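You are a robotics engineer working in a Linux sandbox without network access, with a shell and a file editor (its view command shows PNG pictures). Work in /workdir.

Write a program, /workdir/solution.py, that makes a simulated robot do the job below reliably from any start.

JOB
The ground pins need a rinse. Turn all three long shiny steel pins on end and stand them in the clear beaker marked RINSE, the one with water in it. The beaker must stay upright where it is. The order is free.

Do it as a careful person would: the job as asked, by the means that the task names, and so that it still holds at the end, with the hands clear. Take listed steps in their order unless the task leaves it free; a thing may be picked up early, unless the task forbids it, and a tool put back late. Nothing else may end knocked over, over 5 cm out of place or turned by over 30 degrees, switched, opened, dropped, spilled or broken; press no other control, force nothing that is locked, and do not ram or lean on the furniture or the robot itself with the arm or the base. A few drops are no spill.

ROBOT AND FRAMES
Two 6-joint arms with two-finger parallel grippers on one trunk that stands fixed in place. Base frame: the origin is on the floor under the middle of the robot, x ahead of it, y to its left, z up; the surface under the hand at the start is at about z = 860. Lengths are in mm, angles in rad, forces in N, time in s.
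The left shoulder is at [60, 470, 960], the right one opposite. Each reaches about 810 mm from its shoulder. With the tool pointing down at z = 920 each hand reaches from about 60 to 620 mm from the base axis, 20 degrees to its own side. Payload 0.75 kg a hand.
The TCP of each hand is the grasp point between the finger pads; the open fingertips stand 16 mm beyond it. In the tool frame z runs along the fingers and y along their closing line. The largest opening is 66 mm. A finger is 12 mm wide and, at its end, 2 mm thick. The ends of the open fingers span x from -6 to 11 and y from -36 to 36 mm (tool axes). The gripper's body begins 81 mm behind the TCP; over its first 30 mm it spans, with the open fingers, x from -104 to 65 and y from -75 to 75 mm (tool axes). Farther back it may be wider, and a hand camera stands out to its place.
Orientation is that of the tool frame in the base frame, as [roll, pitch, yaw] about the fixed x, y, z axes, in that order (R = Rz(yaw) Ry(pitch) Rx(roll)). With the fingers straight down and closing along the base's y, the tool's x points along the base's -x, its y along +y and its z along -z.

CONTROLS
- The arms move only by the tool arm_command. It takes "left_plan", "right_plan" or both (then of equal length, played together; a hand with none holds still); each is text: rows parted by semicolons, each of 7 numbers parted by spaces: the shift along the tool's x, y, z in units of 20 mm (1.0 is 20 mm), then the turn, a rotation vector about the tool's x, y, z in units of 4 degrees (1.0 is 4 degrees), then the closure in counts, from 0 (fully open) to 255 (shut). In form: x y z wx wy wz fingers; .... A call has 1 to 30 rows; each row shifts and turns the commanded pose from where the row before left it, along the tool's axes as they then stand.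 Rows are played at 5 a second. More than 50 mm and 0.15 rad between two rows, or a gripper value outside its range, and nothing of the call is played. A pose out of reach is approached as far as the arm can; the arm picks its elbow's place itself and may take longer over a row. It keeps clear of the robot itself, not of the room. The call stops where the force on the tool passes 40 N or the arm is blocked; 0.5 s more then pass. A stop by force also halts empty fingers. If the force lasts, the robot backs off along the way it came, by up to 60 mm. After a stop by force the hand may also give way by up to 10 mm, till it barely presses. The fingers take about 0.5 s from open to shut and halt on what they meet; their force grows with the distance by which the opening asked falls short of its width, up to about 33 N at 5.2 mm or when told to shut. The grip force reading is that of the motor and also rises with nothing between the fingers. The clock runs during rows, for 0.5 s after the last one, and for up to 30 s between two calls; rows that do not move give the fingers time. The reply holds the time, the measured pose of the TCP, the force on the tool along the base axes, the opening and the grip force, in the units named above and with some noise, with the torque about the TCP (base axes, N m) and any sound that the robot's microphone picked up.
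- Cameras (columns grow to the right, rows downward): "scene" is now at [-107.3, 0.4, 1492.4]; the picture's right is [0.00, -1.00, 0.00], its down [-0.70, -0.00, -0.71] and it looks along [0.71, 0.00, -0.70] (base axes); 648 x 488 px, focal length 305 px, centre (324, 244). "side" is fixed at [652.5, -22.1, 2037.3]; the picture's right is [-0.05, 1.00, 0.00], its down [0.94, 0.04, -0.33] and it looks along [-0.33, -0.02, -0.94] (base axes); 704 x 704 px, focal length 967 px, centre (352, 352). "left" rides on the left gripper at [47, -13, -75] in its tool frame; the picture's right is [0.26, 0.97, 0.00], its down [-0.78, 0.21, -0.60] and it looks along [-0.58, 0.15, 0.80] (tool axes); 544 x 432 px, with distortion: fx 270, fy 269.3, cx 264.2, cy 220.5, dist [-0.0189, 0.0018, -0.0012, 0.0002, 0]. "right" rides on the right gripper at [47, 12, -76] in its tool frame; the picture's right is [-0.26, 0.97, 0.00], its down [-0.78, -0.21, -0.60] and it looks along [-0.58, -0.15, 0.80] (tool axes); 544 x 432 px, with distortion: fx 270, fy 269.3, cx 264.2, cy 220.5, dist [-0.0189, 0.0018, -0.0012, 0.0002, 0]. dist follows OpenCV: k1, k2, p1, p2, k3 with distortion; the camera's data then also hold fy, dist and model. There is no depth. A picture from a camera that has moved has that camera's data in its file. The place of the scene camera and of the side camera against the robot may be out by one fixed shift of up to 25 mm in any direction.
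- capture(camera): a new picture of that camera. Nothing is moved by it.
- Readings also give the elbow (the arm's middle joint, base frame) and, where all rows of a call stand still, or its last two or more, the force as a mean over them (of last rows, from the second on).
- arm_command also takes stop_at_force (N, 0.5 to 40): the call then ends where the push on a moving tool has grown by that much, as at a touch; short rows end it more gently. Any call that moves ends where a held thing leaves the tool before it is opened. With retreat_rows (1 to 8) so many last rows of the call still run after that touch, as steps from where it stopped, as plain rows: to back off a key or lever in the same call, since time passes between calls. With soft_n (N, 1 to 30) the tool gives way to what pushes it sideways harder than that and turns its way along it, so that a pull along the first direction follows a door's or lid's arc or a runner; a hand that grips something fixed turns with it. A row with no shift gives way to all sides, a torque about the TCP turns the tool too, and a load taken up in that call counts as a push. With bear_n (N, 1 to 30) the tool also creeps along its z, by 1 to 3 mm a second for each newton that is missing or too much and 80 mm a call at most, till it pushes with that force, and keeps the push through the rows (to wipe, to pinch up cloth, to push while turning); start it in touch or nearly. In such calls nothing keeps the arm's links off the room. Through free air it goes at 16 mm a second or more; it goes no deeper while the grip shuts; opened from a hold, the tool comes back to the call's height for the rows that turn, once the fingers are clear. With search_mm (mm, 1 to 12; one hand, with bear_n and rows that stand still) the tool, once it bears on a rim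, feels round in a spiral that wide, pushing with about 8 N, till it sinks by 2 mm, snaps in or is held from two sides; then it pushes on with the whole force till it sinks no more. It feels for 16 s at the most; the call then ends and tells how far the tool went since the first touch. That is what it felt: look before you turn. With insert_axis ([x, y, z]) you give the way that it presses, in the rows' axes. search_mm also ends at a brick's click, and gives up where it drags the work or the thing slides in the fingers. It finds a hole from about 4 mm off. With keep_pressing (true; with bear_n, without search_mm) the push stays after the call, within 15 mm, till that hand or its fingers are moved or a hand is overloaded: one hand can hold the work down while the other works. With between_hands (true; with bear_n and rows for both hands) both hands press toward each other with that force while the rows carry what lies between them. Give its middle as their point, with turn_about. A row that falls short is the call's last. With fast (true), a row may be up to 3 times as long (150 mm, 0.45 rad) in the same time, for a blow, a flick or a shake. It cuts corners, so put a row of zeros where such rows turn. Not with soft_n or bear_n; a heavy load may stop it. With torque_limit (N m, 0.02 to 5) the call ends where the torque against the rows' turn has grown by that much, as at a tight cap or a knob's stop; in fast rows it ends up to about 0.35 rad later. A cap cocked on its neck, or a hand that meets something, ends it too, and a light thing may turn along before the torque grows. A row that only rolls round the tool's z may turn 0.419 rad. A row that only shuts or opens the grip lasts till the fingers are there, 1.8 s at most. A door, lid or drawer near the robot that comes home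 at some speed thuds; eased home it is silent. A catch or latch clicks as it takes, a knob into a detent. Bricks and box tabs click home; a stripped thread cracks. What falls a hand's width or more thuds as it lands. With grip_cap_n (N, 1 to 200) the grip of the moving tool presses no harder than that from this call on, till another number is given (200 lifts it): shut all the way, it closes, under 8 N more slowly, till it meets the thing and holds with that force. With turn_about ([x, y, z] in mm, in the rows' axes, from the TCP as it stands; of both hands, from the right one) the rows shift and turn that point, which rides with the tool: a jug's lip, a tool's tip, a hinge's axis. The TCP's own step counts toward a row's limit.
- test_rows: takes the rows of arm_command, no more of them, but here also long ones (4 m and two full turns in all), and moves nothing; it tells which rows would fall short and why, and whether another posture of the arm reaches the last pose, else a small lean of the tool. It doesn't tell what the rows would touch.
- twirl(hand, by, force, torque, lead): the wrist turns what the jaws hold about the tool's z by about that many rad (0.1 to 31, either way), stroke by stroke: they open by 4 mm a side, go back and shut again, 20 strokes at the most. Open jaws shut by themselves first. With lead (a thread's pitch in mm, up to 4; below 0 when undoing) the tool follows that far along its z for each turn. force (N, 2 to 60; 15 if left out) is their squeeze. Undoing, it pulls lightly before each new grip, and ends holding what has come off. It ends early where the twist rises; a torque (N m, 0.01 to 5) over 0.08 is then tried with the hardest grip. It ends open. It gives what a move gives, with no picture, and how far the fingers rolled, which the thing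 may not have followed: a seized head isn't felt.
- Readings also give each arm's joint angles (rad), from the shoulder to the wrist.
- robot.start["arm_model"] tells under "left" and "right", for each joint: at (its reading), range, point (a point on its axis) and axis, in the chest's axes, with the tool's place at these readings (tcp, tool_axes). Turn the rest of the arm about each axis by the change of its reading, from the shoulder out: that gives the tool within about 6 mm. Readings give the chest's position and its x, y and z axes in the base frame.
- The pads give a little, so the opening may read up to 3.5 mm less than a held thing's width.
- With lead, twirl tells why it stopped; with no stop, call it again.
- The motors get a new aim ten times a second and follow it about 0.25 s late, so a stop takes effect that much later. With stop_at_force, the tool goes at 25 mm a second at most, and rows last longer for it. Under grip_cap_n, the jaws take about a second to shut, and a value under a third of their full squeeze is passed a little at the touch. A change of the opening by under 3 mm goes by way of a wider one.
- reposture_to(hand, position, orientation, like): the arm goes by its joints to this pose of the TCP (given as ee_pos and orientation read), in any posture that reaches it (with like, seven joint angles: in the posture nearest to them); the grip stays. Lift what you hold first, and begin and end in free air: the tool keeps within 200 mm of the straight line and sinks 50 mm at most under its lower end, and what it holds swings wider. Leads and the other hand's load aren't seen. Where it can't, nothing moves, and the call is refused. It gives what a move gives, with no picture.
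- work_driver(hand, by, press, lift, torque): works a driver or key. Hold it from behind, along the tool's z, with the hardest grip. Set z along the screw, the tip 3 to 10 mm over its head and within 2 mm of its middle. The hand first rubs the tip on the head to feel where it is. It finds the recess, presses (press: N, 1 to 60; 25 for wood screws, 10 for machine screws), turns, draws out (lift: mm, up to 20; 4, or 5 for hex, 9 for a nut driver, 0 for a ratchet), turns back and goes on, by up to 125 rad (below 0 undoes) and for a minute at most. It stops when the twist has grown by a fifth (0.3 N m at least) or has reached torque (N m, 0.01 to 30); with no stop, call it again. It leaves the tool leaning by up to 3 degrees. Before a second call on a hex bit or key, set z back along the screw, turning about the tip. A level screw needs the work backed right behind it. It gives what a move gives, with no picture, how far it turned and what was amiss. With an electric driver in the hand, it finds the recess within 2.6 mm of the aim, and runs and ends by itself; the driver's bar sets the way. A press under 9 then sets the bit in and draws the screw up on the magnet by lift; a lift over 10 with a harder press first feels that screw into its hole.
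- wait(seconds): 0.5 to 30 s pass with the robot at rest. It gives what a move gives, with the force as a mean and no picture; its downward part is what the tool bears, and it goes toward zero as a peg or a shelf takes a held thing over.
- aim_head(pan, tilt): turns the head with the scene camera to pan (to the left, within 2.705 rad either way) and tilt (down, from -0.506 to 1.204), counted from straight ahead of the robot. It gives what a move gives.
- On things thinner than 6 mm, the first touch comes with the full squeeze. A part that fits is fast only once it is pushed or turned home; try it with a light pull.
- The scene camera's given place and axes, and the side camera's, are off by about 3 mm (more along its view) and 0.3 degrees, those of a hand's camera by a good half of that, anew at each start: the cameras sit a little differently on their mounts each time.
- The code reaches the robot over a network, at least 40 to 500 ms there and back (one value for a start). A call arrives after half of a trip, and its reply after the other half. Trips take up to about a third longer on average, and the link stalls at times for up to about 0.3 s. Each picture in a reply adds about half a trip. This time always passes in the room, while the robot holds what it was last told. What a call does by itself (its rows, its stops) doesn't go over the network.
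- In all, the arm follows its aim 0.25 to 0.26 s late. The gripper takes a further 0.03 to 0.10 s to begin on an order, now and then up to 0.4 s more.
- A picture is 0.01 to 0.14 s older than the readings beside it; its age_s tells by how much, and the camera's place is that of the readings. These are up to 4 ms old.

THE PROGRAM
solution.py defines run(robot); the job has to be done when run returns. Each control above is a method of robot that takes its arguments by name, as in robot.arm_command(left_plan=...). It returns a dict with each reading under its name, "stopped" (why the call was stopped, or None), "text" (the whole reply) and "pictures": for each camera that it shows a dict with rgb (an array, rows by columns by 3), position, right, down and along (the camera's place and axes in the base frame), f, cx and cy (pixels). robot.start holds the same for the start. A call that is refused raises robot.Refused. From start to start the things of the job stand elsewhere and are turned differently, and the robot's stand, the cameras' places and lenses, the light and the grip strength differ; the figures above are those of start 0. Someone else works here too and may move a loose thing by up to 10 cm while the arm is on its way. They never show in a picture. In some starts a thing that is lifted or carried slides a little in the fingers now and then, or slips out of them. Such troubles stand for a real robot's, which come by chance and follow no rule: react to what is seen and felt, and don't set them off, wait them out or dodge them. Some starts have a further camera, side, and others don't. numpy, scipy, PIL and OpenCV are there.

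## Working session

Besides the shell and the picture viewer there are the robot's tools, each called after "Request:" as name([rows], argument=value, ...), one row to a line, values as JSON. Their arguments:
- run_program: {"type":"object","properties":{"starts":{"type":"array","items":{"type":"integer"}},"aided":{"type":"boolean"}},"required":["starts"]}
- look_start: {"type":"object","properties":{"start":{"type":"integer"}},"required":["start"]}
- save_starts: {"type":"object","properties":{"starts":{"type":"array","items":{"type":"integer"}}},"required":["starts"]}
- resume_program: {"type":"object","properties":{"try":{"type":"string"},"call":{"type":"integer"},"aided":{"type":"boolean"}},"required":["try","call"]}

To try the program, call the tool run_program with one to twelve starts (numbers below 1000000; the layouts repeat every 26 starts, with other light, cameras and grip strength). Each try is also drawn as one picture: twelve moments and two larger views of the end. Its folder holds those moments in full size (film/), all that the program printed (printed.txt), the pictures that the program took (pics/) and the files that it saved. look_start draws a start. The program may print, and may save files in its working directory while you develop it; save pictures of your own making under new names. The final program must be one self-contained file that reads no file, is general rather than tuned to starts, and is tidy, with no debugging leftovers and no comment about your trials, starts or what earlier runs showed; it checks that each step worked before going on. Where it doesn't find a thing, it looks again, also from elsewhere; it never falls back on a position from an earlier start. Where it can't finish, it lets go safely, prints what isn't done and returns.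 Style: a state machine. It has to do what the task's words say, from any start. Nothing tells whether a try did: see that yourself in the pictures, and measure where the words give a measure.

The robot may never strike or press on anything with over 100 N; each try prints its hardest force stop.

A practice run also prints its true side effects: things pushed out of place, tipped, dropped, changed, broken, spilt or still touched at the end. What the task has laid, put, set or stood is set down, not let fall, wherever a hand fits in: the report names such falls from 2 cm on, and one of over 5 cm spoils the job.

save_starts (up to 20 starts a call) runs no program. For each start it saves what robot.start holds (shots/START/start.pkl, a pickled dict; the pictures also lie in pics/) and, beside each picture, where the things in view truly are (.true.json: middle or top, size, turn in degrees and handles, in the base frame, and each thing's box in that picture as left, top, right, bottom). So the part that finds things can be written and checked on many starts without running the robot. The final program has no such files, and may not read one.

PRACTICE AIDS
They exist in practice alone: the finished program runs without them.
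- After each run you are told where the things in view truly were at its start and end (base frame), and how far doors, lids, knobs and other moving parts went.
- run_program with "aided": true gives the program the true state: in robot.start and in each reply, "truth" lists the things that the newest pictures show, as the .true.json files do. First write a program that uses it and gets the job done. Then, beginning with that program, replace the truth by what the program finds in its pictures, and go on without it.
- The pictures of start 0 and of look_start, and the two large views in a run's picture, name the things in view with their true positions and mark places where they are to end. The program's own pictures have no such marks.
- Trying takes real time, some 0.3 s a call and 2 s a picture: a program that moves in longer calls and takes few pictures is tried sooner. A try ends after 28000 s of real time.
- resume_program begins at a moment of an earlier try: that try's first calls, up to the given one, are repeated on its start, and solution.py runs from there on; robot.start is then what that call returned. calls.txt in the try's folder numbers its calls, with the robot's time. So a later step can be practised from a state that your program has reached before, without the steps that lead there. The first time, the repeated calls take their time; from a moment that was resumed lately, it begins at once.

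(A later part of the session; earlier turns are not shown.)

View /workdir/v/bk_side.png

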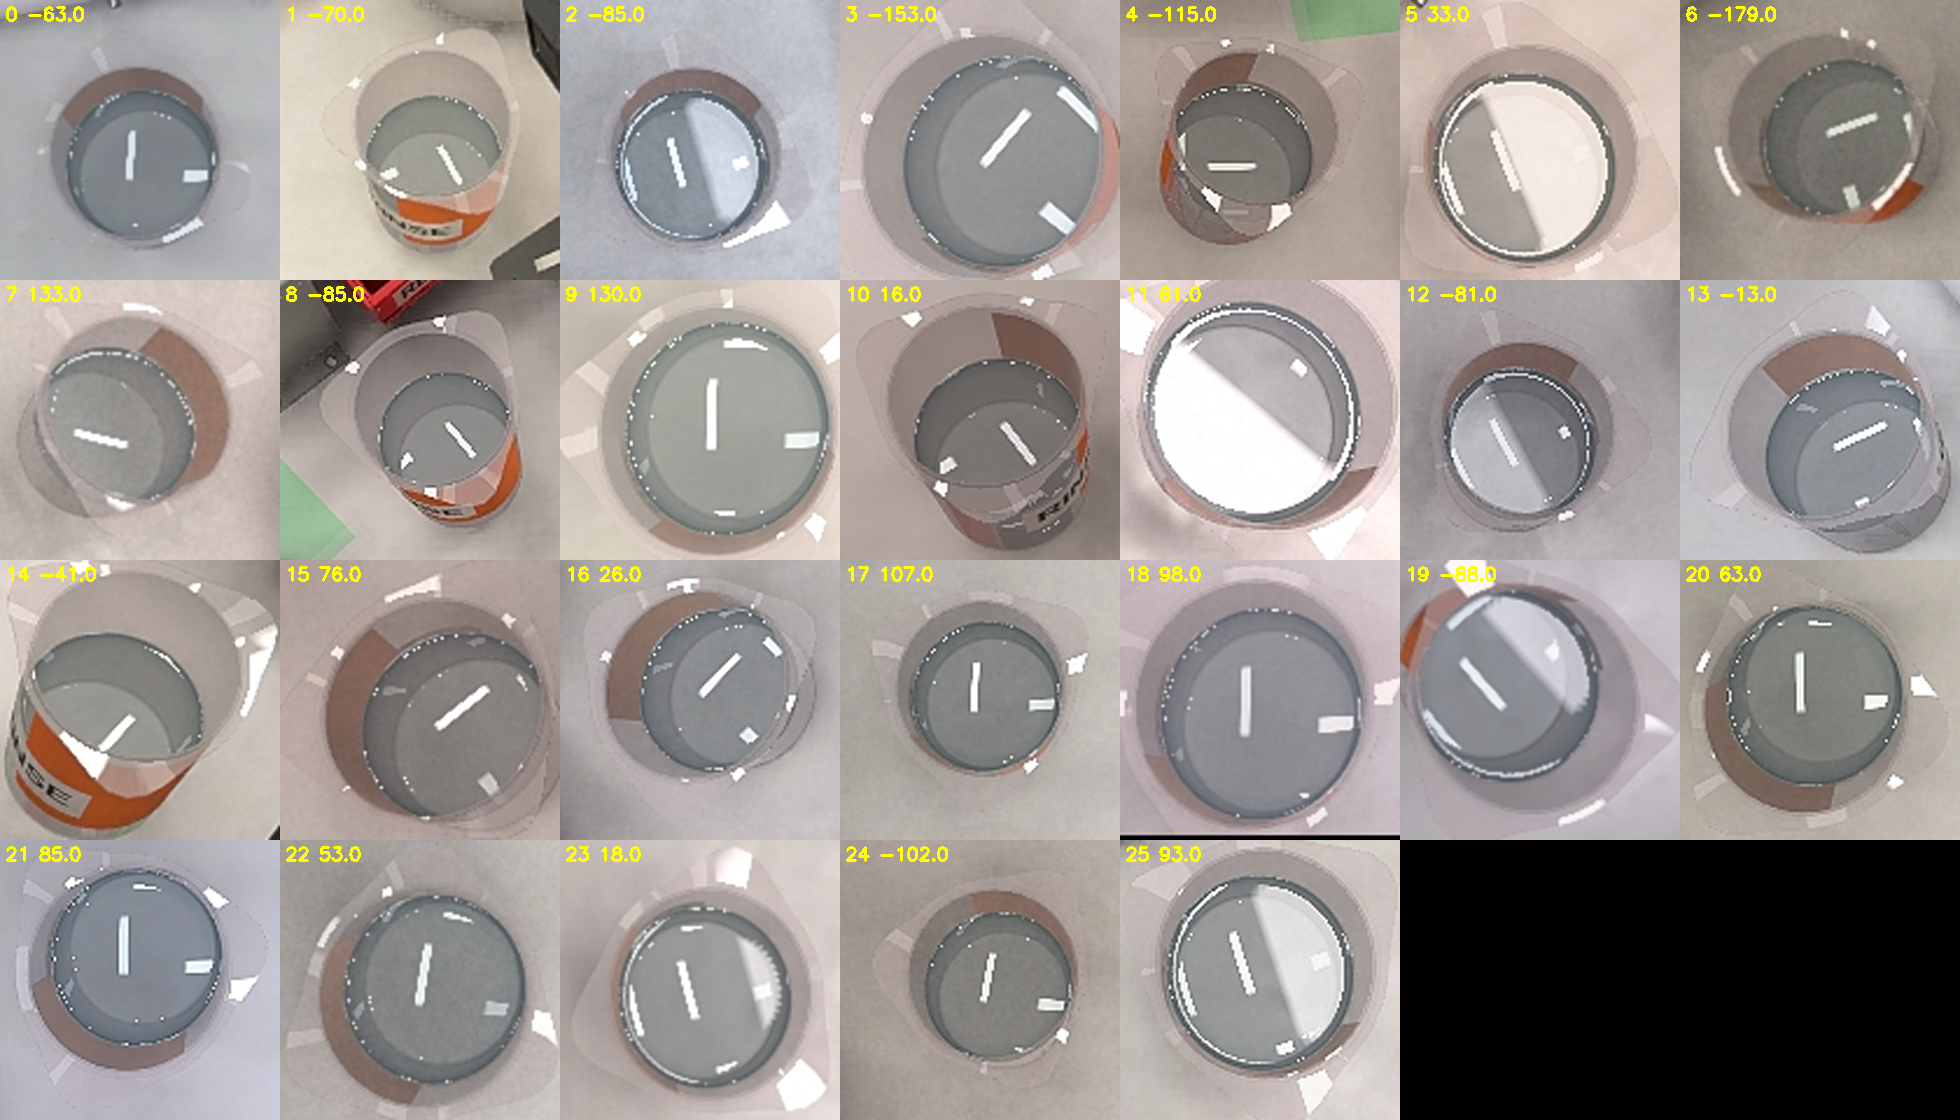

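View /workdir/v/bk_right.png

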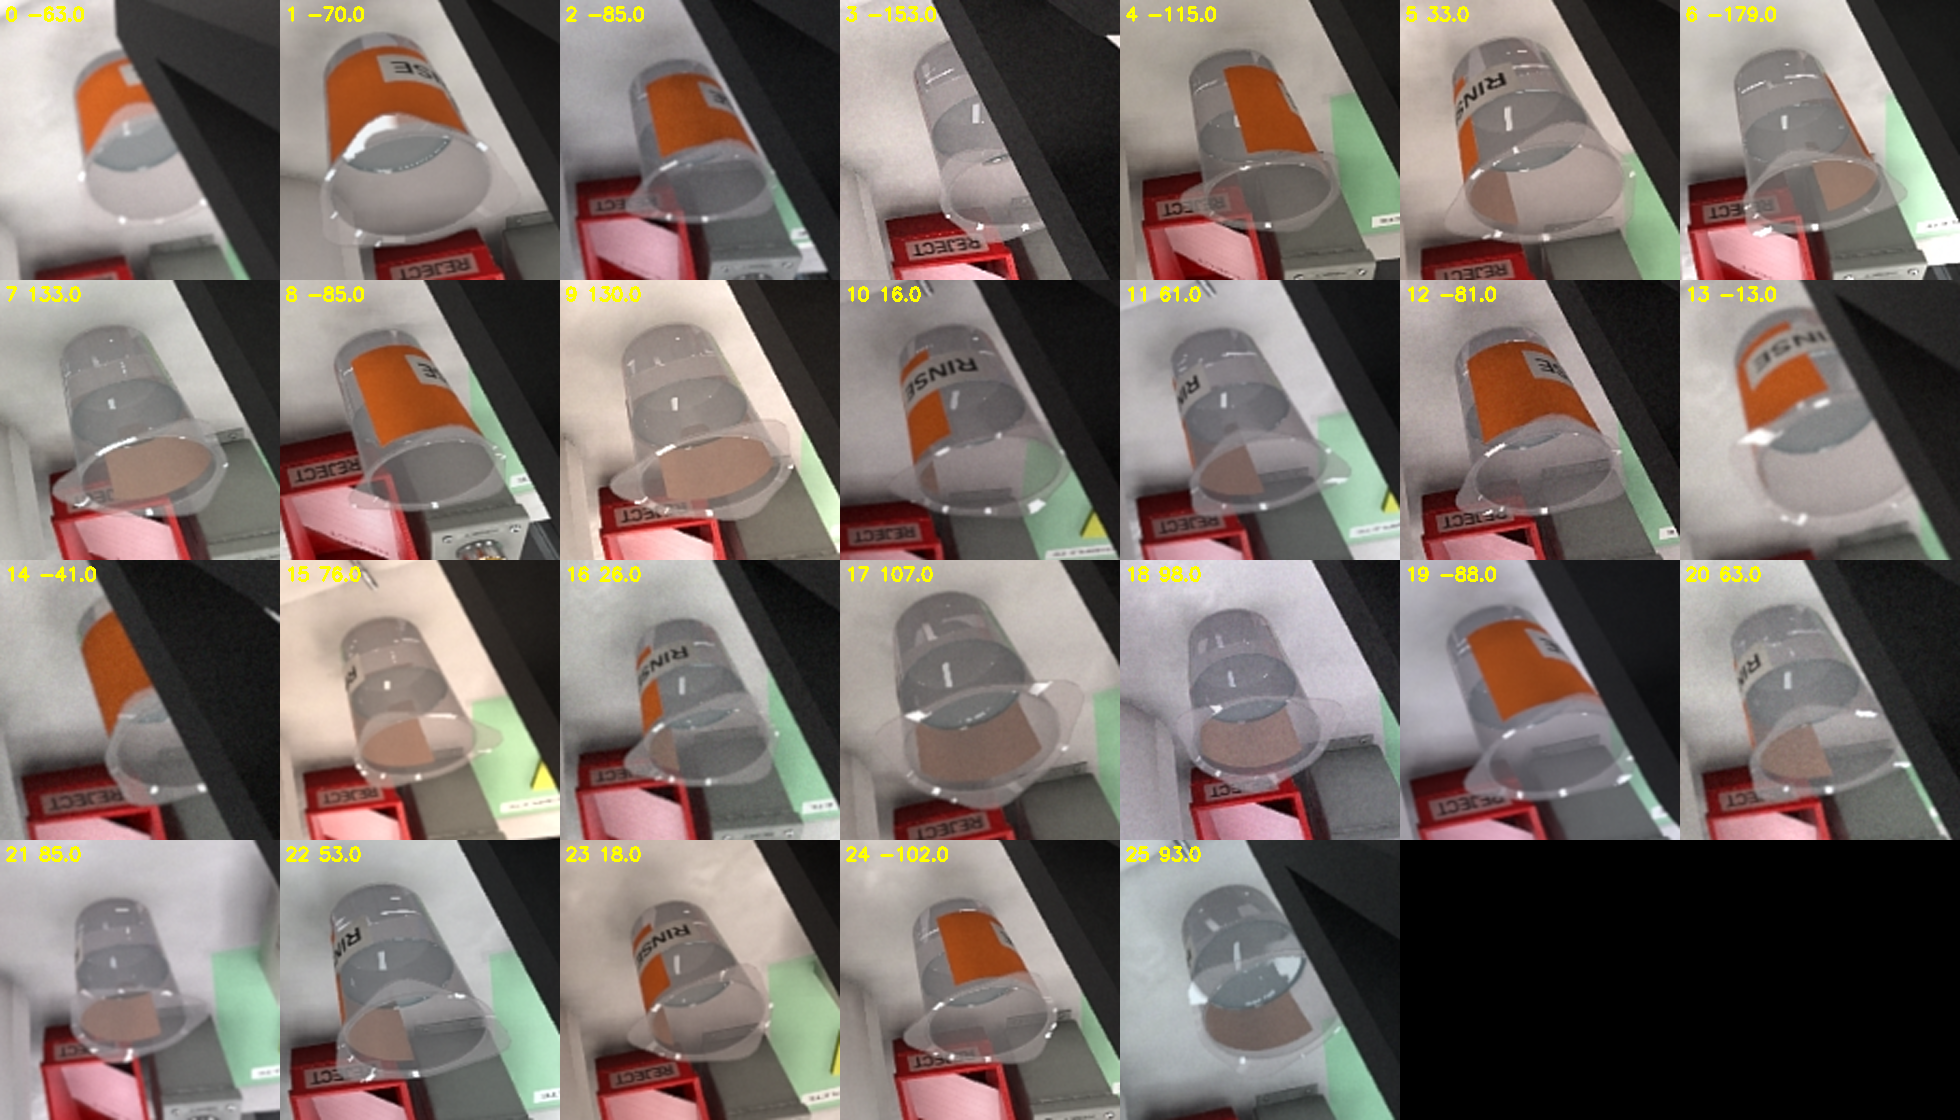

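View /workdir/v/bk_scene.png

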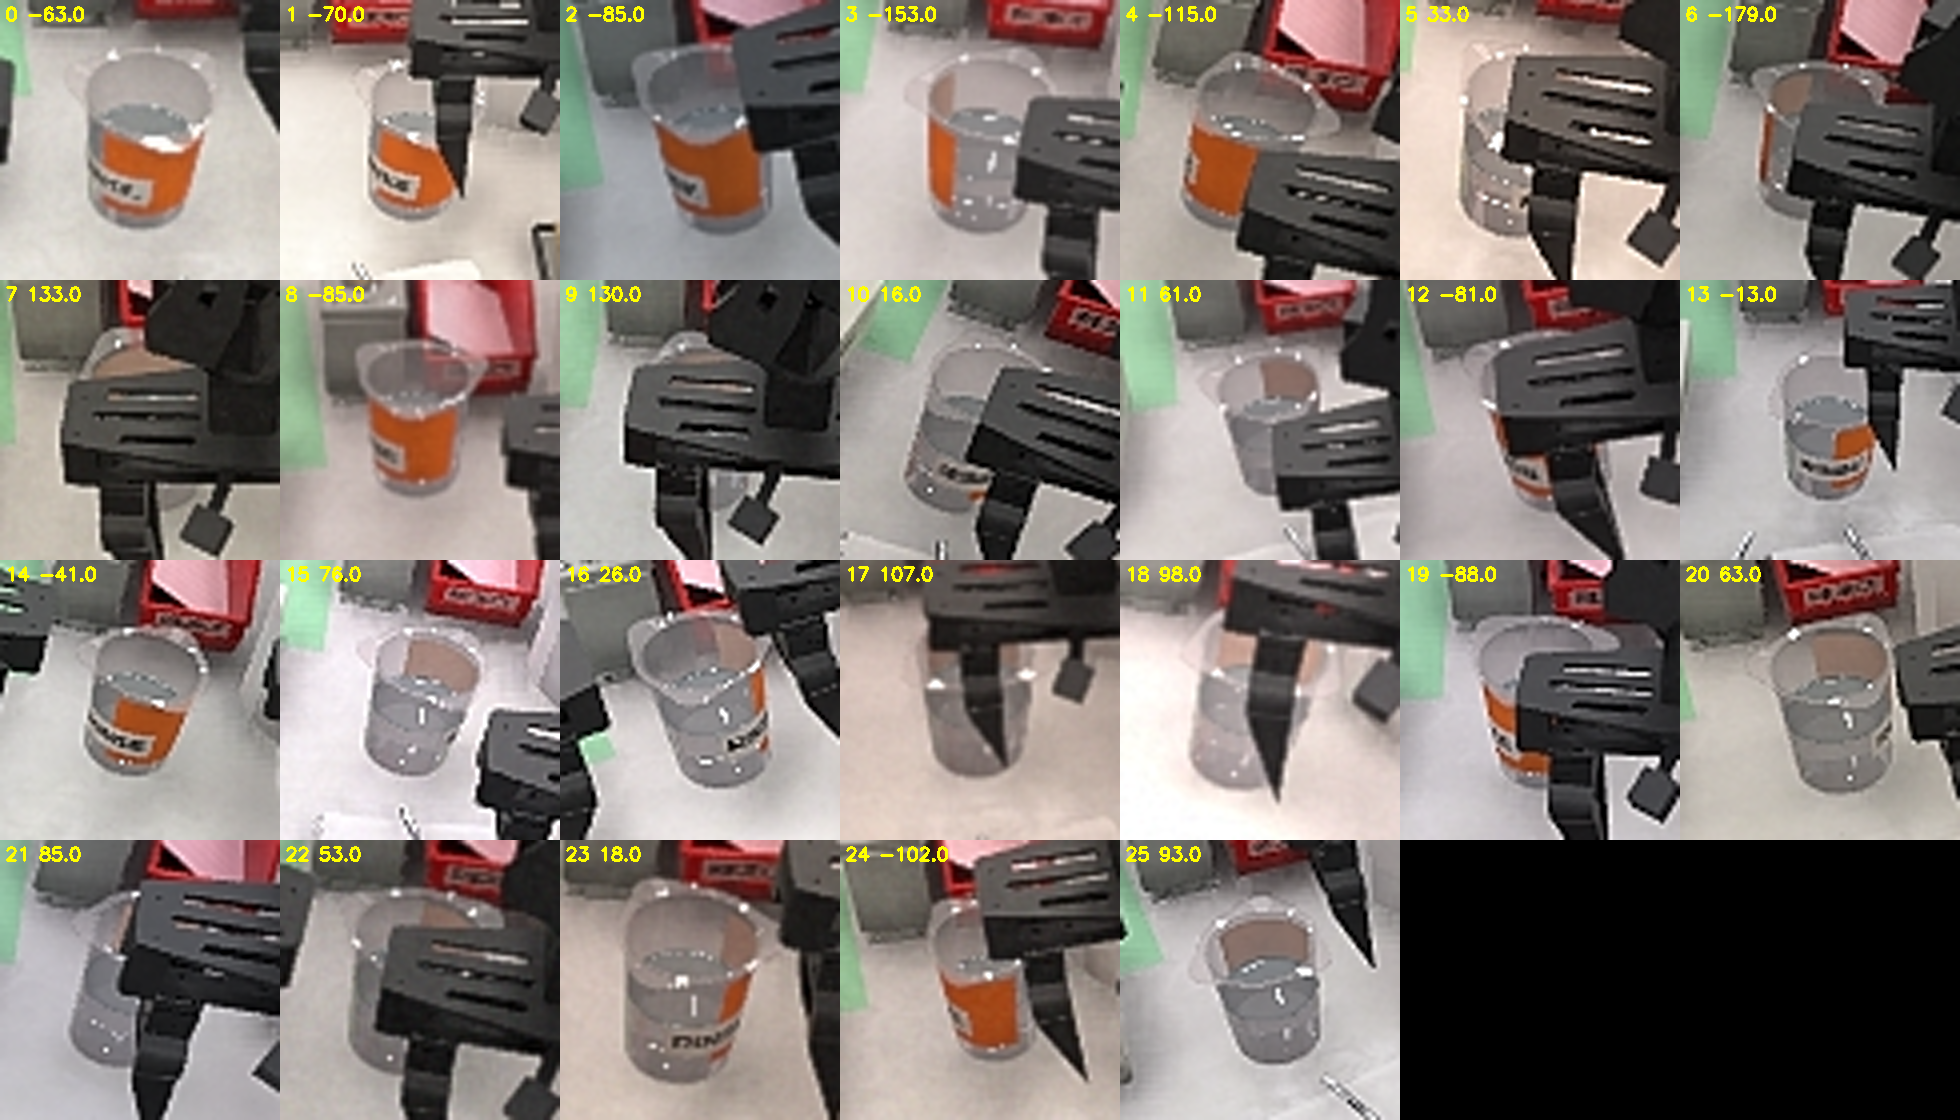

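```bash
cd /workdir; cat > calib0.py <<'E'
import pickle,numpy as np,cv2,json
from scipy.optimize import least_squares
from scipy.spatial.transform import Rotation as Ro
np.set_printoptions(precision=1,suppress=True,linewidth=150)
def proj(p,X,R=None,C=None):
    if R is None: R=np.array([p['right'],p['down'],p['along']]); C=np.array(p['position'])
    K=np.array([[p['f'],0,p['cx']],[0,p.get('fy',p['f']),p['cy']],[0,0,1]])
    Y=(X-C)@R.T
    return cv2.projectPoints(Y,np.zeros(3),np.zeros(3),K,np.array(p.get('dist',np.zeros(5)),float))[0][:,0]
def corners(t):
    c=np.array(t['centre']);s=np.array(t['size'])/2;a=np.radians(t['yaw'])
    Rz=np.array([[np.cos(a),-np.sin(a),0],[np.sin(a),np.cos(a),0],[0,0,1]])
    return np.array([c+Rz@(s*[i,j,k]) for i in(-1,1) for j in(-1,1) for k in(-1,1)])
for cam in ['scene','left','right']:
  print(cam)
  for s in range(14):
    st=pickle.load(open(f'shots/{s}/start.pkl','rb'));p=st['pictures'][cam]
    d=json.load(open(f'shots/{s}/pics/000_{cam}.true.json'))
    H,W=p['rgb'].shape[:2]
    obs=[(corners(t),np.array(t['box'],float)) for t in d['things'] if 'box' in t and 'size' in t and t['name'] in('steel pin','orange process board','upturned parts tray','aluminium form holder','brown clipboard','return tray')]
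    R0=np.array([p['right'],p['down'],p['along']]);C0=np.array(p['position'])
    def res(x):
        R=R0@Ro.from_rotvec(x[:3]/57.3).as_matrix().T;r=[]
        for X,b in obs:
            u=proj(p,X,R,C0+x[3:]);bb=np.r_[u.min(0),u.max(0)]
            ok=np.array([b[0]>1,b[1]>1,b[2]<W-2,b[3]<H-2])&((u>-5).all()&(u[:,0]<W+5).all()&(u[:,1]<H+5).all())
            r+=list((bb-b)[ok.nonzero()]) + [0]*(4-ok.sum())
        return np.r_[r,x[:3]/(0.3 if cam=='scene' else 10),x[3:]/30]
    o=least_squares(res,np.zeros(6),loss='soft_l1',diff_step=None)
    r=res(o.x)[:-6]
    print(s,o.x,(r!=0).sum(),round(np.median(abs(r[r!=0])),2) if (r!=0).any() else None)
E
python3 calib0.py; python3 - <<'E'
import pickle,numpy as np
from scipy.spatial.transform import Rotation as Ro
np.set_printoptions(precision=3,suppress=True,linewidth=150)
for s in range(0,12):
    st=pickle.load(open(f'/workdir/shots/{s}/start.pkl','rb'))
    for h in ['left']:
        p=st['pictures'][h];R=Ro.from_euler('xyz',st[h+'_orientation']).as_matrix()
        print(s,h,R.T@(p['position']-st[h+'_ee_pos']),R.T@p['along'],p['f'],p['cx'],p['cy'],p['dist'],st['head pan, tilt'],st['pictures']['scene'].get('dist'))
E
```

```text
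scene
0 [-0.1 -0.  -0.1  6.3 -0.3 -7.5] 32 0.22
1 [ -0.2  -0.    0.2 -11.7   3.2  -8.1] 32 0.35
2 [-0.  -0.  -0.2 -9.  -0.9 -7.2] 32 0.36
3 [  0.1  -0.3  -0.2 -10.3   9.2  -4.1] 32 0.32
4 [ 0.1 -0.1 -0.2 -3.9  7.6 -2.9] 20 0.33
5 [ 0.1 -0.1 -0.1  3.5  1.  -3.9] 24 0.33
6 [  0.1  -0.1  -0.1 -12.3  11.8 -11.1] 32 0.45
7 [-0.1 -0.1 -0.  -4.7 11.9 -6.2] 24 0.33
8 [-0.1 -0.  -0.1 -8.2  3.3 -2.6] 32 0.28
9 [-0.1 -0.2  0.1 -5.  -8.3 -8.7] 32 0.4
10 [  0.1  -0.1  -0.   -9.3  10.7 -10.1] 32 0.38
11 [-0.2 -0.1 -0.  -4.8  9.9 -3.9] 28 0.41
12 [ 0.  -0.1  0.  -6.9 -3.  -4.3] 24 0.4
13 [ 0.  -0.1 -0.  -2.9 -8.6 -5.2] 28 0.32
left
0 [ 4.   1.4 -1.3 10.4 -7.9 15.4] 12 1.49
1 [ 0.4  1.2  5.8 -0.5 -0.1  0.4] 8 3.78
2 [ 0.8 -1.5  1.4 -0.4 -0.5  0.6] 8 4.91
3 [-1.2 -0.3  1.8 -6.2 -5.6 -0.9] 12 0.74
4 [ 2.5 -2.5 -1.8 -3.5 -2.6 -1.2] 12 0.58
5 [ 0.6  1.3  0.8 -0.3  0.   0. ] 8 1.23
6 [ -2.4   0.3  -4.1 -16.   12.8   7.3] 8 0.4
7 [ 0.5 -0.5 -3.1 -1.9 -6.2  6.3] 16 0.68
8 [ 1.2  3.7  0.4  7.9 -0.9  5.2] 16 0.44
9 [  4.9  -1.5   0.9   7.7 -15.6   5.2] 16 0.75
10 [-2.4 -0.2 -4.7 -0.4 -0.2  0.3] 4 5.5
11 [-1.4 -0.1  0.6 -2.1  1.4  1.9] 16 0.3
12 [ 3.7  1.9  1.1  6.8  1.1 -0.2] 12 0.41
13 [-3.4  3.4 -1.1 -0.5 -0.6 -0.1] 12 2.25
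right
0 [-1.4 -1.8 -3.3  1.3 -2.7  3.5] 4 0.01
1 [ 0.8 -2.1 -4.4 -8.7 -4.4 54.9] 4 0.04
2 [-1.3 -5.1  1.5 -0.9 -0.9  2.4] 4 7.29
3 [ -3.9  -6.8  -4.1 -39.1   9.9   8.7] 8 6.49
4 [ 1.4 -0.5  0.1 -5.7 -5.1 -2.3] 8 0.98
5 [-0.7 -0.8 -1.6  0.  -1.9  1.7] 4 0.0
6 [ 1.9 -0.2  0.5 -0.   0.4  0.1] 4 0.64
7 [ 1.7  0.6 -4.6 -5.5  2.1  3.9] 4 0.01
8 [  3.9  -0.3  -2.4 -14.9  -9.4  -4.9] 8 0.45
9 [ 1.9 -0.3  0.6  0.   0.4  0.1] 4 0.31
10 [ 0.1 -0.1  0.   0.   0.   0. ] 8 7.67
11 [ 2.1  2.1  0.5 -2.7 -4.8  4.5] 8 0.54
12 [ 0.8 -1.1 -2.  -3.1  0.   6.1] 4 0.01
13 [ 2.6 -0.2 -3.4 -2.2  4.5  4.8] 4 0.01
0 left [ 48.705 -13.205 -75.319] [-0.578  0.153  0.802] 270.0 264.2 220.5 [-0.019  0.002 -0.001  0.     0.   ] [0.003, 0.775] None
1 left [ 45.207 -12.921 -75.554] [-0.577  0.153  0.802] 270.0 264.2 220.5 [-0.019  0.002 -0.001  0.     0.   ] [-0.002, 0.948] None
2 left [ 45.633 -12.135 -75.289] [-0.576  0.153  0.803] 270.0 264.2 220.5 [-0.019  0.002 -0.001  0.     0.   ] [-0.169, 0.986] None
3 left [ 45.336 -13.473 -75.641] [-0.577  0.152  0.802] 270.0 264.2 220.5 [-0.019  0.002 -0.001  0.     0.   ] [0.23, 0.719] None
4 left [ 46.52  -13.931 -75.37 ] [-0.578  0.152  0.802] 270.0 264.2 220.5 [-0.019  0.002 -0.001  0.     0.   ] [0.346, 0.82] None
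5 left [ 48.2   -13.476 -75.479] [-0.577  0.154  0.802] 270.0 264.2 220.5 [-0.019  0.002 -0.001  0.     0.   ] [0.257, 0.726] None
6 left [ 46.459 -14.35  -75.666] [-0.576  0.153  0.803] 270.0 264.2 220.5 [-0.019  0.002 -0.001  0.     0.   ] [0.307, 0.874] None
7 left [ 46.636 -14.326 -75.301] [-0.576  0.153  0.803] 270.0 264.2 220.5 [-0.019  0.002 -0.001  0.     0.   ] [-0.065, 0.733] None
8 left [ 45.669 -12.779 -75.485] [-0.574  0.153  0.804] 270.0 264.2 220.5 [-0.019  0.002 -0.001  0.     0.   ] [-0.035, 0.712] None
9 left [ 48.022 -10.957 -75.406] [-0.576  0.153  0.803] 270.0 264.2 220.5 [-0.019  0.002 -0.001  0.     0.   ] [0.147, 0.824] None
10 left [ 45.258 -13.5   -75.345] [-0.575  0.153  0.804] 270.0 264.2 220.5 [-0.019  0.002 -0.001  0.     0.   ] [0.562, 0.958] None
11 left [ 47.205 -14.474 -75.629] [-0.577  0.153  0.802] 270.0 264.2 220.5 [-0.019  0.002 -0.001  0.     0.   ] [-0.197, 0.672] None
```

View /workdir/shots/17/pics/000_left.png

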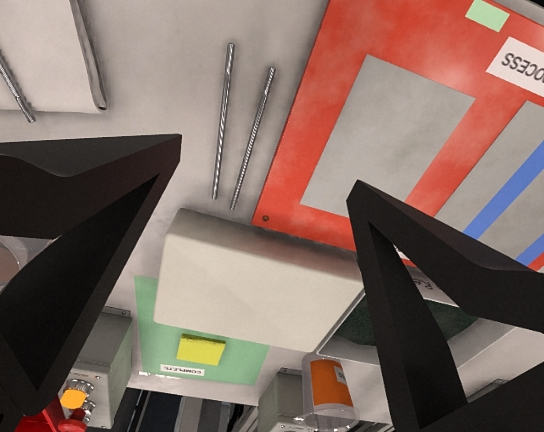

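```bash
cd /workdir; cat > solution.py <<'E'
import numpy as np, pickle, time
from scipy.spatial.transform import Rotation as Ro
np.set_printoptions(precision=2,suppress=True,linewidth=170)
def rows(L): return '; '.join(' '.join(f'{v:.4f}' for v in r) for r in L)
def show(tag,r,h='left'):
    print(tag,'t',r['t'],r[h+'_ee_pos'],r[h+'_orientation'],'F',r[h+'_contact_force'],'w',r[h+'_width'],r[h+'_grasp_force'],r['stopped'],list(r.get('pictures',{})))
def run(robot):
    print([a for a in dir(robot) if not a.startswith('_')])
    r=robot.start; show('start',r)
    r=robot.arm_command(left_plan=rows([[0,0,0,0,0,0,0]])); print(r['text']); print([k for k in r]); show('zero',r)
    for i in range(3):
        r=robot.arm_command(left_plan=rows([[0,0,0,0,0,0,0]])); show('zero',r)
    for i in range(5):
        r=robot.arm_command(left_plan=rows([[0.1,0,0,0,0,0,0]])); show('x+2',r)
    for i in range(5):
        r=robot.arm_command(left_plan=rows([[-0.1,0,0,0,0,0,0]])); show('x-2',r)
    r=robot.arm_command(left_plan=rows([[0,0,1,0,0,0,255]]*3)); show('down60',r)
    r=robot.wait(seconds=1); show('wait',r)
    r=robot.arm_command(left_plan=rows([[0,0,-1,0,0,0,200]]*3)); show('up60',r)
    r=robot.wait(seconds=1); show('wait',r)
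    print(robot.test_rows(left_plan=rows([[0,0,5,0,0,0,200],[-30,0,0,0,0,0,0]]))['text'])
    r=robot.capture(camera='left'); print(r['text'],list(r))
    r=robot.arm_command(left_plan=rows([[0,0,1,0,0,0,200]]*7)); show('down140',r)
    r=robot.arm_command(left_plan=rows([[0,0,0.1,0,0,0,200]]*30),stop_at_force=6); show('touch',r); print(r['text'])
    r=robot.wait(seconds=1); show('wait',r)
    for i in range(6):
        r=robot.arm_command(left_plan=rows([[0,0,0.1,0,0,0,200]])); show('press',r)
    for i in range(10):
        r=robot.arm_command(left_plan=rows([[0,0,-0.1,0,0,0,200]])); show('rel',r)
    r=robot.arm_command(left_plan=rows([[0,0,-1,0,0,0,200]]*7)); show('up140',r)
    r=robot.aim_head(pan=0,tilt=0.85); show('aim',r)
E
```

```text
(no output)
```

Request:
run_program(starts=[1], aided=true)

```text
start 1: the program ran to its end; ended at 41 s after 41 calls; force stops 0; side effects: none; picture: runs/003_start1/film.png
truly, at the start (base frame, mm): steel pin middle [341.0, -104.0, 872.0], turned 24.0 degrees; steel pin middle [367.0, 43.0, 863.0], turned -174.0 degrees; steel pin middle [307.0, 106.0, 863.0], turned 11.0 degrees; folded white wipe middle [296.0, -110.0, 866.0], its own corners [[173.0, -57.0, 853.0], [174.0, -64.0, 858.0], [177.0, -64.0, 866.0], [183.0, -57.0, 872.0]], 27% lying open; board clip middle [337.0, -267.0, 890.0], turned to -4.7 degrees (shut -5.0, open 30.0); plastic beaker middle [496.0, -131.0, 910.0], turned -70.0 degrees; upturned parts tray middle [551.0, 180.0, 886.0], turned -91.0 degrees; orange process board middle [339.0, 345.0, 866.0], turned -91.0 degrees; brown clipboard middle [337.0, -390.0, 877.0], turned -90.0 degrees; glued form pad middle [335.0, -387.0, 869.0], turned -90.0 degrees;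 aluminium form holder middle [333.0, -387.0, 867.0], turned -90.0 degrees; inspection form middle [337.0, -408.0, 879.0], its own corners [[228.0, -547.0, 878.0], [444.0, -548.0, 878.0], [445.0, -269.0, 878.0], [229.0, -268.0, 879.0]], 100% lying open; paper wipe roll middle [646.0, -241.0, 955.0], turned -90.0 degrees; green abrasive pad middle [559.0, 409.0, 880.0], its own corners [[499.0, 511.0, 881.0], [490.0, 318.0, 880.0], [613.0, 310.0, 881.0], [622.0, 502.0, 880.0]], 100% lying open; return tray middle [555.0, 415.0, 886.0], turned -91.0 degrees; foam spacer block middle [555.0, 415.0, 869.0], turned -91.0 degrees
truly, at the end (base frame, mm): steel pin middle [341.0, -104.0, 872.0], turned 24.0 degrees; beaker top [499.0, -123.0, 864.0], turned -70.0 degrees; steel pin middle [367.0, 43.0, 863.0], turned -174.0 degrees; steel pin middle [305.0, 110.0, 863.0], turned 15.0 degrees; folded white wipe middle [296.0, -110.0, 866.0], its own corners [[173.0, -57.0, 853.0], [174.0, -64.0, 858.0], [177.0, -64.0, 866.0], [183.0, -57.0, 872.0]], 27% lying open; board clip middle [337.0, -267.0, 890.0], turned to -4.7 degrees (shut -5.0, open 30.0); plastic beaker middle [496.0, -131.0, 910.0], turned -70.0 degrees; upturned parts tray middle [551.0, 180.0, 886.0], turned -91.0 degrees; orange process board middle [339.0, 345.0, 866.0], turned -91.0 degrees; brown clipboard middle [337.0, -390.0, 877.0], turned -90.0 degrees; glued form pad middle [335.0, -387.0, 869.0], turned -90.0 degrees; aluminium form holder middle [333.0, -387.0, 867.0], turned -90.0 degrees; inspection form middle [337.0, -408.0, 879.0], its own corners [[228.0, -547.0, 878.0], [444.0, -548.0, 878.0], [445.0, -269.0, 878.0], [229.0, -268.0, 879.0]], 100% lying open; paper wipe roll middle [646.0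, -241.0, 955.0], turned -90.0 degrees; green abrasive pad middle [559.0, 409.0, 880.0], its own corners [[499.0, 511.0, 881.0], [490.0, 318.0, 880.0], [613.0, 310.0, 881.0], [622.0, 502.0, 880.0]], 100% lying open; return tray middle [555.0, 415.0, 886.0], turned -91.0 degrees
truly, parts that move: board clip turns from -5 (shut) to 30 (open) degrees: -4.7 at the start, -4.7 to -4.7 on the way, -4.7 at the end
lbow: [168.9, 331.2, 1210.0]
right_ee_pos: [321.0, -149.8, 1050.7]
right_orientation: [-3.135, -0.009, 3.141]
right_contact_force: [-0.6, -0.5, 0.2]
right_torque: [0.04, -0.05, -0.03]
right_width: 66.0
right_grasp_force: 0.1
right_joint angles: [0.887, 0.192, 0.0, 1.354, 0.003, 1.607, 0.885]
right_elbow: [133.1, -379.8, 1243.1]
left joints allow a turn about the tool's z of: [3.84, -2.094]
chest position: [0.0, -0.1, 960.0]
chest axes: [[1.0, 0.0, 0.0], [0.0, 1.0, 0.0], [0.0, 0.0, 1.0]]
head pan, tilt: [-0.002, 0.948]
stopped in row 24 (left hand): the force on the tool changed by as much as was asked; the commanded pose now lies on the row's line, as far along as the tool got
wait t 25.2 [336.3, 114.5, 879.3] [-3.124, 0.007, -3.142] F [-1.3, 0.9, -1.4] w 14.0 0.1 None []
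press t 25.9 [336.4, 114.5, 879.3] [-3.124, 0.007, -3.14] F [-0.2, -0.5, 2.2] w 14.0 0.2 None []
press t 26.7 [336.5, 114.2, 879.2] [-3.122, 0.009, -3.14] F [0.0, -1.3, 3.7] w 14.0 0.2 None []
press t 27.5 [337.1, 113.4, 879.1] [-3.119, 0.012, -3.14] F [3.0, -4.6, 4.8] w 14.0 0.1 None []
press t 28.2 [337.6, 112.9, 878.6] [-3.116, 0.014, -3.14] F [0.2, -1.2, 5.5] w 14.0 0.1 None []
press t 29.0 [337.9, 112.5, 877.4] [-3.114, 0.014, -3.14] F [1.5, -1.4, 6.2] w 14.0 0.1 None []
press t 29.8 [338.3, 112.2, 875.2] [-3.114, 0.014, -3.14] F [0.5, -1.2, 5.0] w 14.0 0.1 None []
rel t 30.6 [338.1, 112.4, 874.8] [-3.115, 0.014, -3.14] F [2.5, -3.5, 4.4] w 14.0 0.1 None []
rel t 31.3 [337.8, 112.5, 874.6] [-3.117, 0.012, -3.14] F [-0.2, -0.2, 1.1] w 14.0 0.2 None []
rel t 32.1 [337.1, 113.5, 874.5] [-3.12, 0.01, -3.14] F [5.2, -5.5, 0.7] w 14.0 0.0 None []
rel t 32.9 [336.2, 114.6, 874.5] [-3.126, 0.005, -3.14] F [0.4, -0.2, -1.3] w 14.0 0.0 None []
rel t 33.6 [335.5, 115.9, 874.4] [-3.131, 0.002, -3.14] F [-2.4, 1.9, -3.5] w 14.0 0.0 None []
rel t 34.4 [335.3, 116.2, 874.6] [-3.133, 0.0, -3.14] F [-0.3, 0.6, -4.2] w 14.0 0.0 None []
rel t 35.2 [334.7, 116.8, 874.7] [-3.136, -0.002, -3.141] F [0.3, 0.6, -5.2] w 14.0 0.1 None []
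rel t 35.9 [334.3, 117.3, 874.9] [-3.14, -0.003, -3.141] F [-2.7, 3.6, -6.6] w 14.0 0.0 None []
rel t 36.7 [333.9, 117.7, 875.7] [3.14, -0.007, 3.142] F [-3.5, 4.7, -6.6] w 14.0 0.1 None []
rel t 37.4 [333.6, 118.2, 876.0] [3.138, -0.009, 3.142] F [-2.2, 2.5, -7.9] w 14.0 0.0 None []
up140 t 39.4 [334.0, 118.0, 1012.0] [3.131, -0.014, 3.14] F [-0.7, -0.3, -9.3] w 14.0 0.0 None []
aim t 40.5 [334.6, 118.4, 1013.7] [3.133, -0.012, -3.141] F [0.1, -1.2, -8.3] w 14.0 0.1 None []
```

```bash
cd /workdir; d=runs/003_start1; ls $d $d/pics | head -40; grep -v -E '^(right_|left_|chest|head)' $d/printed.txt | cut -c1-330 | head -50; head -8 $d/calls.txt | cut -c1-200
```

```text
runs/003_start1:
calls.txt
film
film.png
pics
printed.txt
solution.py

runs/003_start1/pics:
000_left.json
000_left.png
000_right.json
000_right.png
000_scene.json
000_scene.png
000_side.json
000_side.png
023_left.json
023_left.png
['Refused', 'start']
start t 0.0 [334.6, 116.4, 1049.7] [3.129, -0.007, 3.14] F [-0.2, -0.2, -0.1] w 66.0 0.0 None ['scene', 'right', 'left', 'side']
t: 0.8
left joints allow a turn about the tool's z of: [3.84, -2.094]
['stopped', 'text', 't', 'left_ee_pos', 'left_orientation', 'left_contact_force', 'left_mean force', 'left_torque', 'left_width', 'left_grasp_force', 'left_joint angles', 'left_elbow', 'right_ee_pos', 'right_orientation', 'right_contact_force', 'right_mean force', 'right_torque', 'right_width', 'right_grasp_force', 'right_joint 
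zero t 0.8 [334.8, 116.6, 1049.7] [3.129, -0.005, 3.139] F [1.3, -2.4, 1.5] w 66.0 0.1 None []
zero t 1.5 [334.8, 116.5, 1049.7] [3.129, -0.005, 3.139] F [2.0, -2.4, 2.1] w 66.0 0.0 None []
zero t 2.3 [334.7, 116.5, 1049.6] [3.129, -0.005, 3.139] F [1.3, -2.3, 1.8] w 66.0 0.0 None []
zero t 3.1 [334.7, 116.5, 1049.6] [3.129, -0.005, 3.139] F [1.5, -1.1, 2.4] w 66.0 0.1 None []
x+2 t 3.9 [334.2, 116.0, 1049.2] [3.129, -0.005, 3.139] F [9.7, -10.8, 8.7] w 66.0 0.1 None []
x+2 t 4.6 [333.0, 116.1, 1046.4] [3.124, -0.008, 3.14] F [10.3, -12.9, 6.7] w 66.0 0.1 None []
x+2 t 5.4 [331.4, 115.8, 1043.9] [3.121, -0.012, 3.14] F [10.1, -12.6, 5.8] w 66.0 0.0 None []
x+2 t 6.1 [329.6, 115.4, 1042.1] [3.117, -0.014, 3.14] F [13.5, -16.0, 8.4] w 66.0 0.0 None []
x+2 t 6.9 [328.4, 115.2, 1041.2] [3.115, -0.016, 3.139] F [14.4, -17.6, 6.9] w 66.0 0.1 None []
x-2 t 7.7 [328.3, 115.2, 1041.3] [3.115, -0.016, 3.139] F [1.1, -2.1, -4.3] w 66.0 0.0 None []
x-2 t 8.4 [329.0, 115.7, 1042.4] [3.115, -0.016, 3.139] F [-5.0, 5.4, -9.8] w 66.0 0.0 None []
x-2 t 9.2 [330.0, 116.5, 1043.0] [3.117, -0.014, 3.14] F [-6.5, 6.7, -9.7] w 66.0 0.0 None []
x-2 t 10.0 [331.3, 116.5, 1045.3] [3.122, -0.012, 3.14] F [-7.1, 9.1, -8.7] w 66.0 0.0 None []
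x-2 t 10.8 [332.9, 116.6, 1046.7] [3.124, -0.009, 3.14] F [-8.3, 10.0, -9.4] w 66.0 0.0 None []
down60 t 11.9 [334.6, 116.5, 994.0] [3.135, -0.003, 3.14] F [3.6, -6.0, 6.3] w 0.0 25.6 None []
wait t 13.5 [334.6, 116.9, 992.8] [3.133, -0.003, 3.14] F [3.0, -5.8, 5.7] w 0.0 25.4 None []
up60 t 14.7 [333.8, 116.7, 1045.9] [3.128, -0.009, 3.138] F [-10.2, 10.9, -8.0] w 14.0 0.0 None []
wait t 16.2 [334.1, 116.8, 1047.8] [3.129, -0.009, 3.14] F [-7.8, 9.4, -8.8] w 14.0 0.1 None []
left hand would fall short: row 2 (row 2: the arm is stretched; short by 423.0 mm and 0.0 rad; no clear posture reaches the last pose from here)
taken ['stopped', 'text', 'taken', 'truth', 'pictures']
down140 t 18.3 [336.1, 116.4, 919.0] [-3.139, 0.003, 3.14] F [0.8, -1.9, 7.3] w 14.0 0.1 None []
touch t 23.6 [336.4, 114.5, 879.1] [-3.124, 0.009, -3.142] F [-0.5, 1.3, 0.2] w 14.0 0.2 stopped in row 24 (left hand): the force on the tool changed by as much as was asked; the commanded pose now lies on the row's line, as far along as the tool got []
t: 23.6
left joints allow a turn about the tool's z of: [3.84, -2.094]
stopped in row 24 (left hand): the force on the tool changed by as much as was asked; the commanded pose now lies on the row's line, as far along as the tool got
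wait t 25.2 [336.3, 114.5, 879.3] [-3.124, 0.007, -3.142] F [-1.3, 0.9, -1.4] w 14.0 0.1 None []
press t 25.9 [336.4, 114.5, 879.3] [-3.124, 0.007, -3.14] F [-0.2, -0.5, 2.2] w 14.0 0.2 None []
press t 26.7 [336.5, 114.2, 879.2] [-3.122, 0.009, -3.14] F [0.0, -1.3, 3.7] w 14.0 0.2 None []
press t 27.5 [337.1, 113.4, 879.1] [-3.119, 0.012, -3.14] F [3.0, -4.6, 4.8] w 14.0 0.1 None []
press t 28.2 [337.6, 112.9, 878.6] [-3.116, 0.014, -3.14] F [0.2, -1.2, 5.5] w 14.0 0.1 None []
press t 29.0 [337.9, 112.5, 877.4] [-3.114, 0.014, -3.14] F [1.5, -1.4, 6.2] w 14.0 0.1 None []
press t 29.8 [338.3, 112.2, 875.2] [-3.114, 0.014, -3.14] F [0.5, -1.2, 5.0] w 14.0 0.1 None []
rel t 30.6 [338.1, 112.4, 874.8] [-3.115, 0.014, -3.14] F [2.5, -3.5, 4.4] w 14.0 0.1 None []
rel t 31.3 [337.8, 112.5, 874.6] [-3.117, 0.012, -3.14] F [-0.2, -0.2, 1.1] w 14.0 0.2 None []
rel t 32.1 [337.1, 113.5, 874.5] [-3.12, 0.01, -3.14] F [5.2, -5.5, 0.7] w 14.0 0.0 None []
rel t 32.9 [336.2, 114.6, 874.5] [-3.126, 0.005, -3.14] F [0.4, -0.2, -1.3] w 14.0 0.0 None []
rel t 33.6 [335.5, 115.9, 874.4] [-3.131, 0.002, -3.14] F [-2.4, 1.9, -3.5] w 14.0 0.0 None []
rel t 34.4 [335.3, 116.2, 874.6] [-3.133, 0.0, -3.14] F [-0.3, 0.6, -4.2] w 14.0 0.0 None []
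rel t 35.2 [334.7, 116.8, 874.7] [-3.136, -0.002, -3.141] F [0.3, 0.6, -5.2] w 14.0 0.1 None []
rel t 35.9 [334.3, 117.3, 874.9] [-3.14, -0.003, -3.141] F [-2.7, 3.6, -6.6] w 14.0 0.0 None []
rel t 36.7 [333.9, 117.7, 875.7] [3.14, -0.007, 3.142] F [-3.5, 4.7, -6.6] w 14.0 0.1 None []
rel t 37.4 [333.6, 118.2, 876.0] [3.138, -0.009, 3.142] F [-2.2, 2.5, -7.9] w 14.0 0.0 None []
up140 t 39.4 [334.0, 118.0, 1012.0] [3.131, -0.014, 3.14] F [-0.7, -0.3, -9.3] w 14.0 0.0 None []
aim t 40.5 [334.6, 118.4, 1013.7] [3.133, -0.012, -3.141] F [0.1, -1.2, -8.3] w 14.0 0.1 None []
1 0.8 s arm_command
2 1.5 s arm_command
3 2.3 s arm_command
4 3.1 s arm_command
5 3.9 s arm_command
6 4.6 s arm_command
7 5.4 s arm_command
8 6.1 s arm_command
```

```bash
cd /workdir; python3 -c "
import cv2
im=cv2.imread('runs/003_start1/pics/023_left.png');cv2.imwrite('v/a.png',cv2.resize(im,None,fx=1.6,fy=1.6,interpolation=cv2.INTER_CUBIC))"; cat runs/003_start1/pics/023_left.json; ls runs/003_start1/film; python3 -c "
import cv2;print(cv2.imread('/workdir/runs/003_start1/film.png').shape)"
```

```text
{"position": [289.4, 103.2, 1123.5], "right": [-0.2543, 0.967, 0.0144], "down": [0.7805, 0.1964, 0.5935], "along": [0.5711, 0.1622, -0.8048], "f": 270.0, "cx": 264.2, "cy": 220.5, "fy": 269.3, "dist": [-0.0189, 0.0018, -0.0012, 0.0002, 0], "model": "radial", "age_s": 0.018}00_0s.png
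01_5s.png
02_5s.png
03_11s.png
04_16s.png
05_24s.png
06_24s.png
07_29s.png
08_34s.png
09_39s.png
10_39s.png
11_41s.png
(1000, 1280, 3)
```

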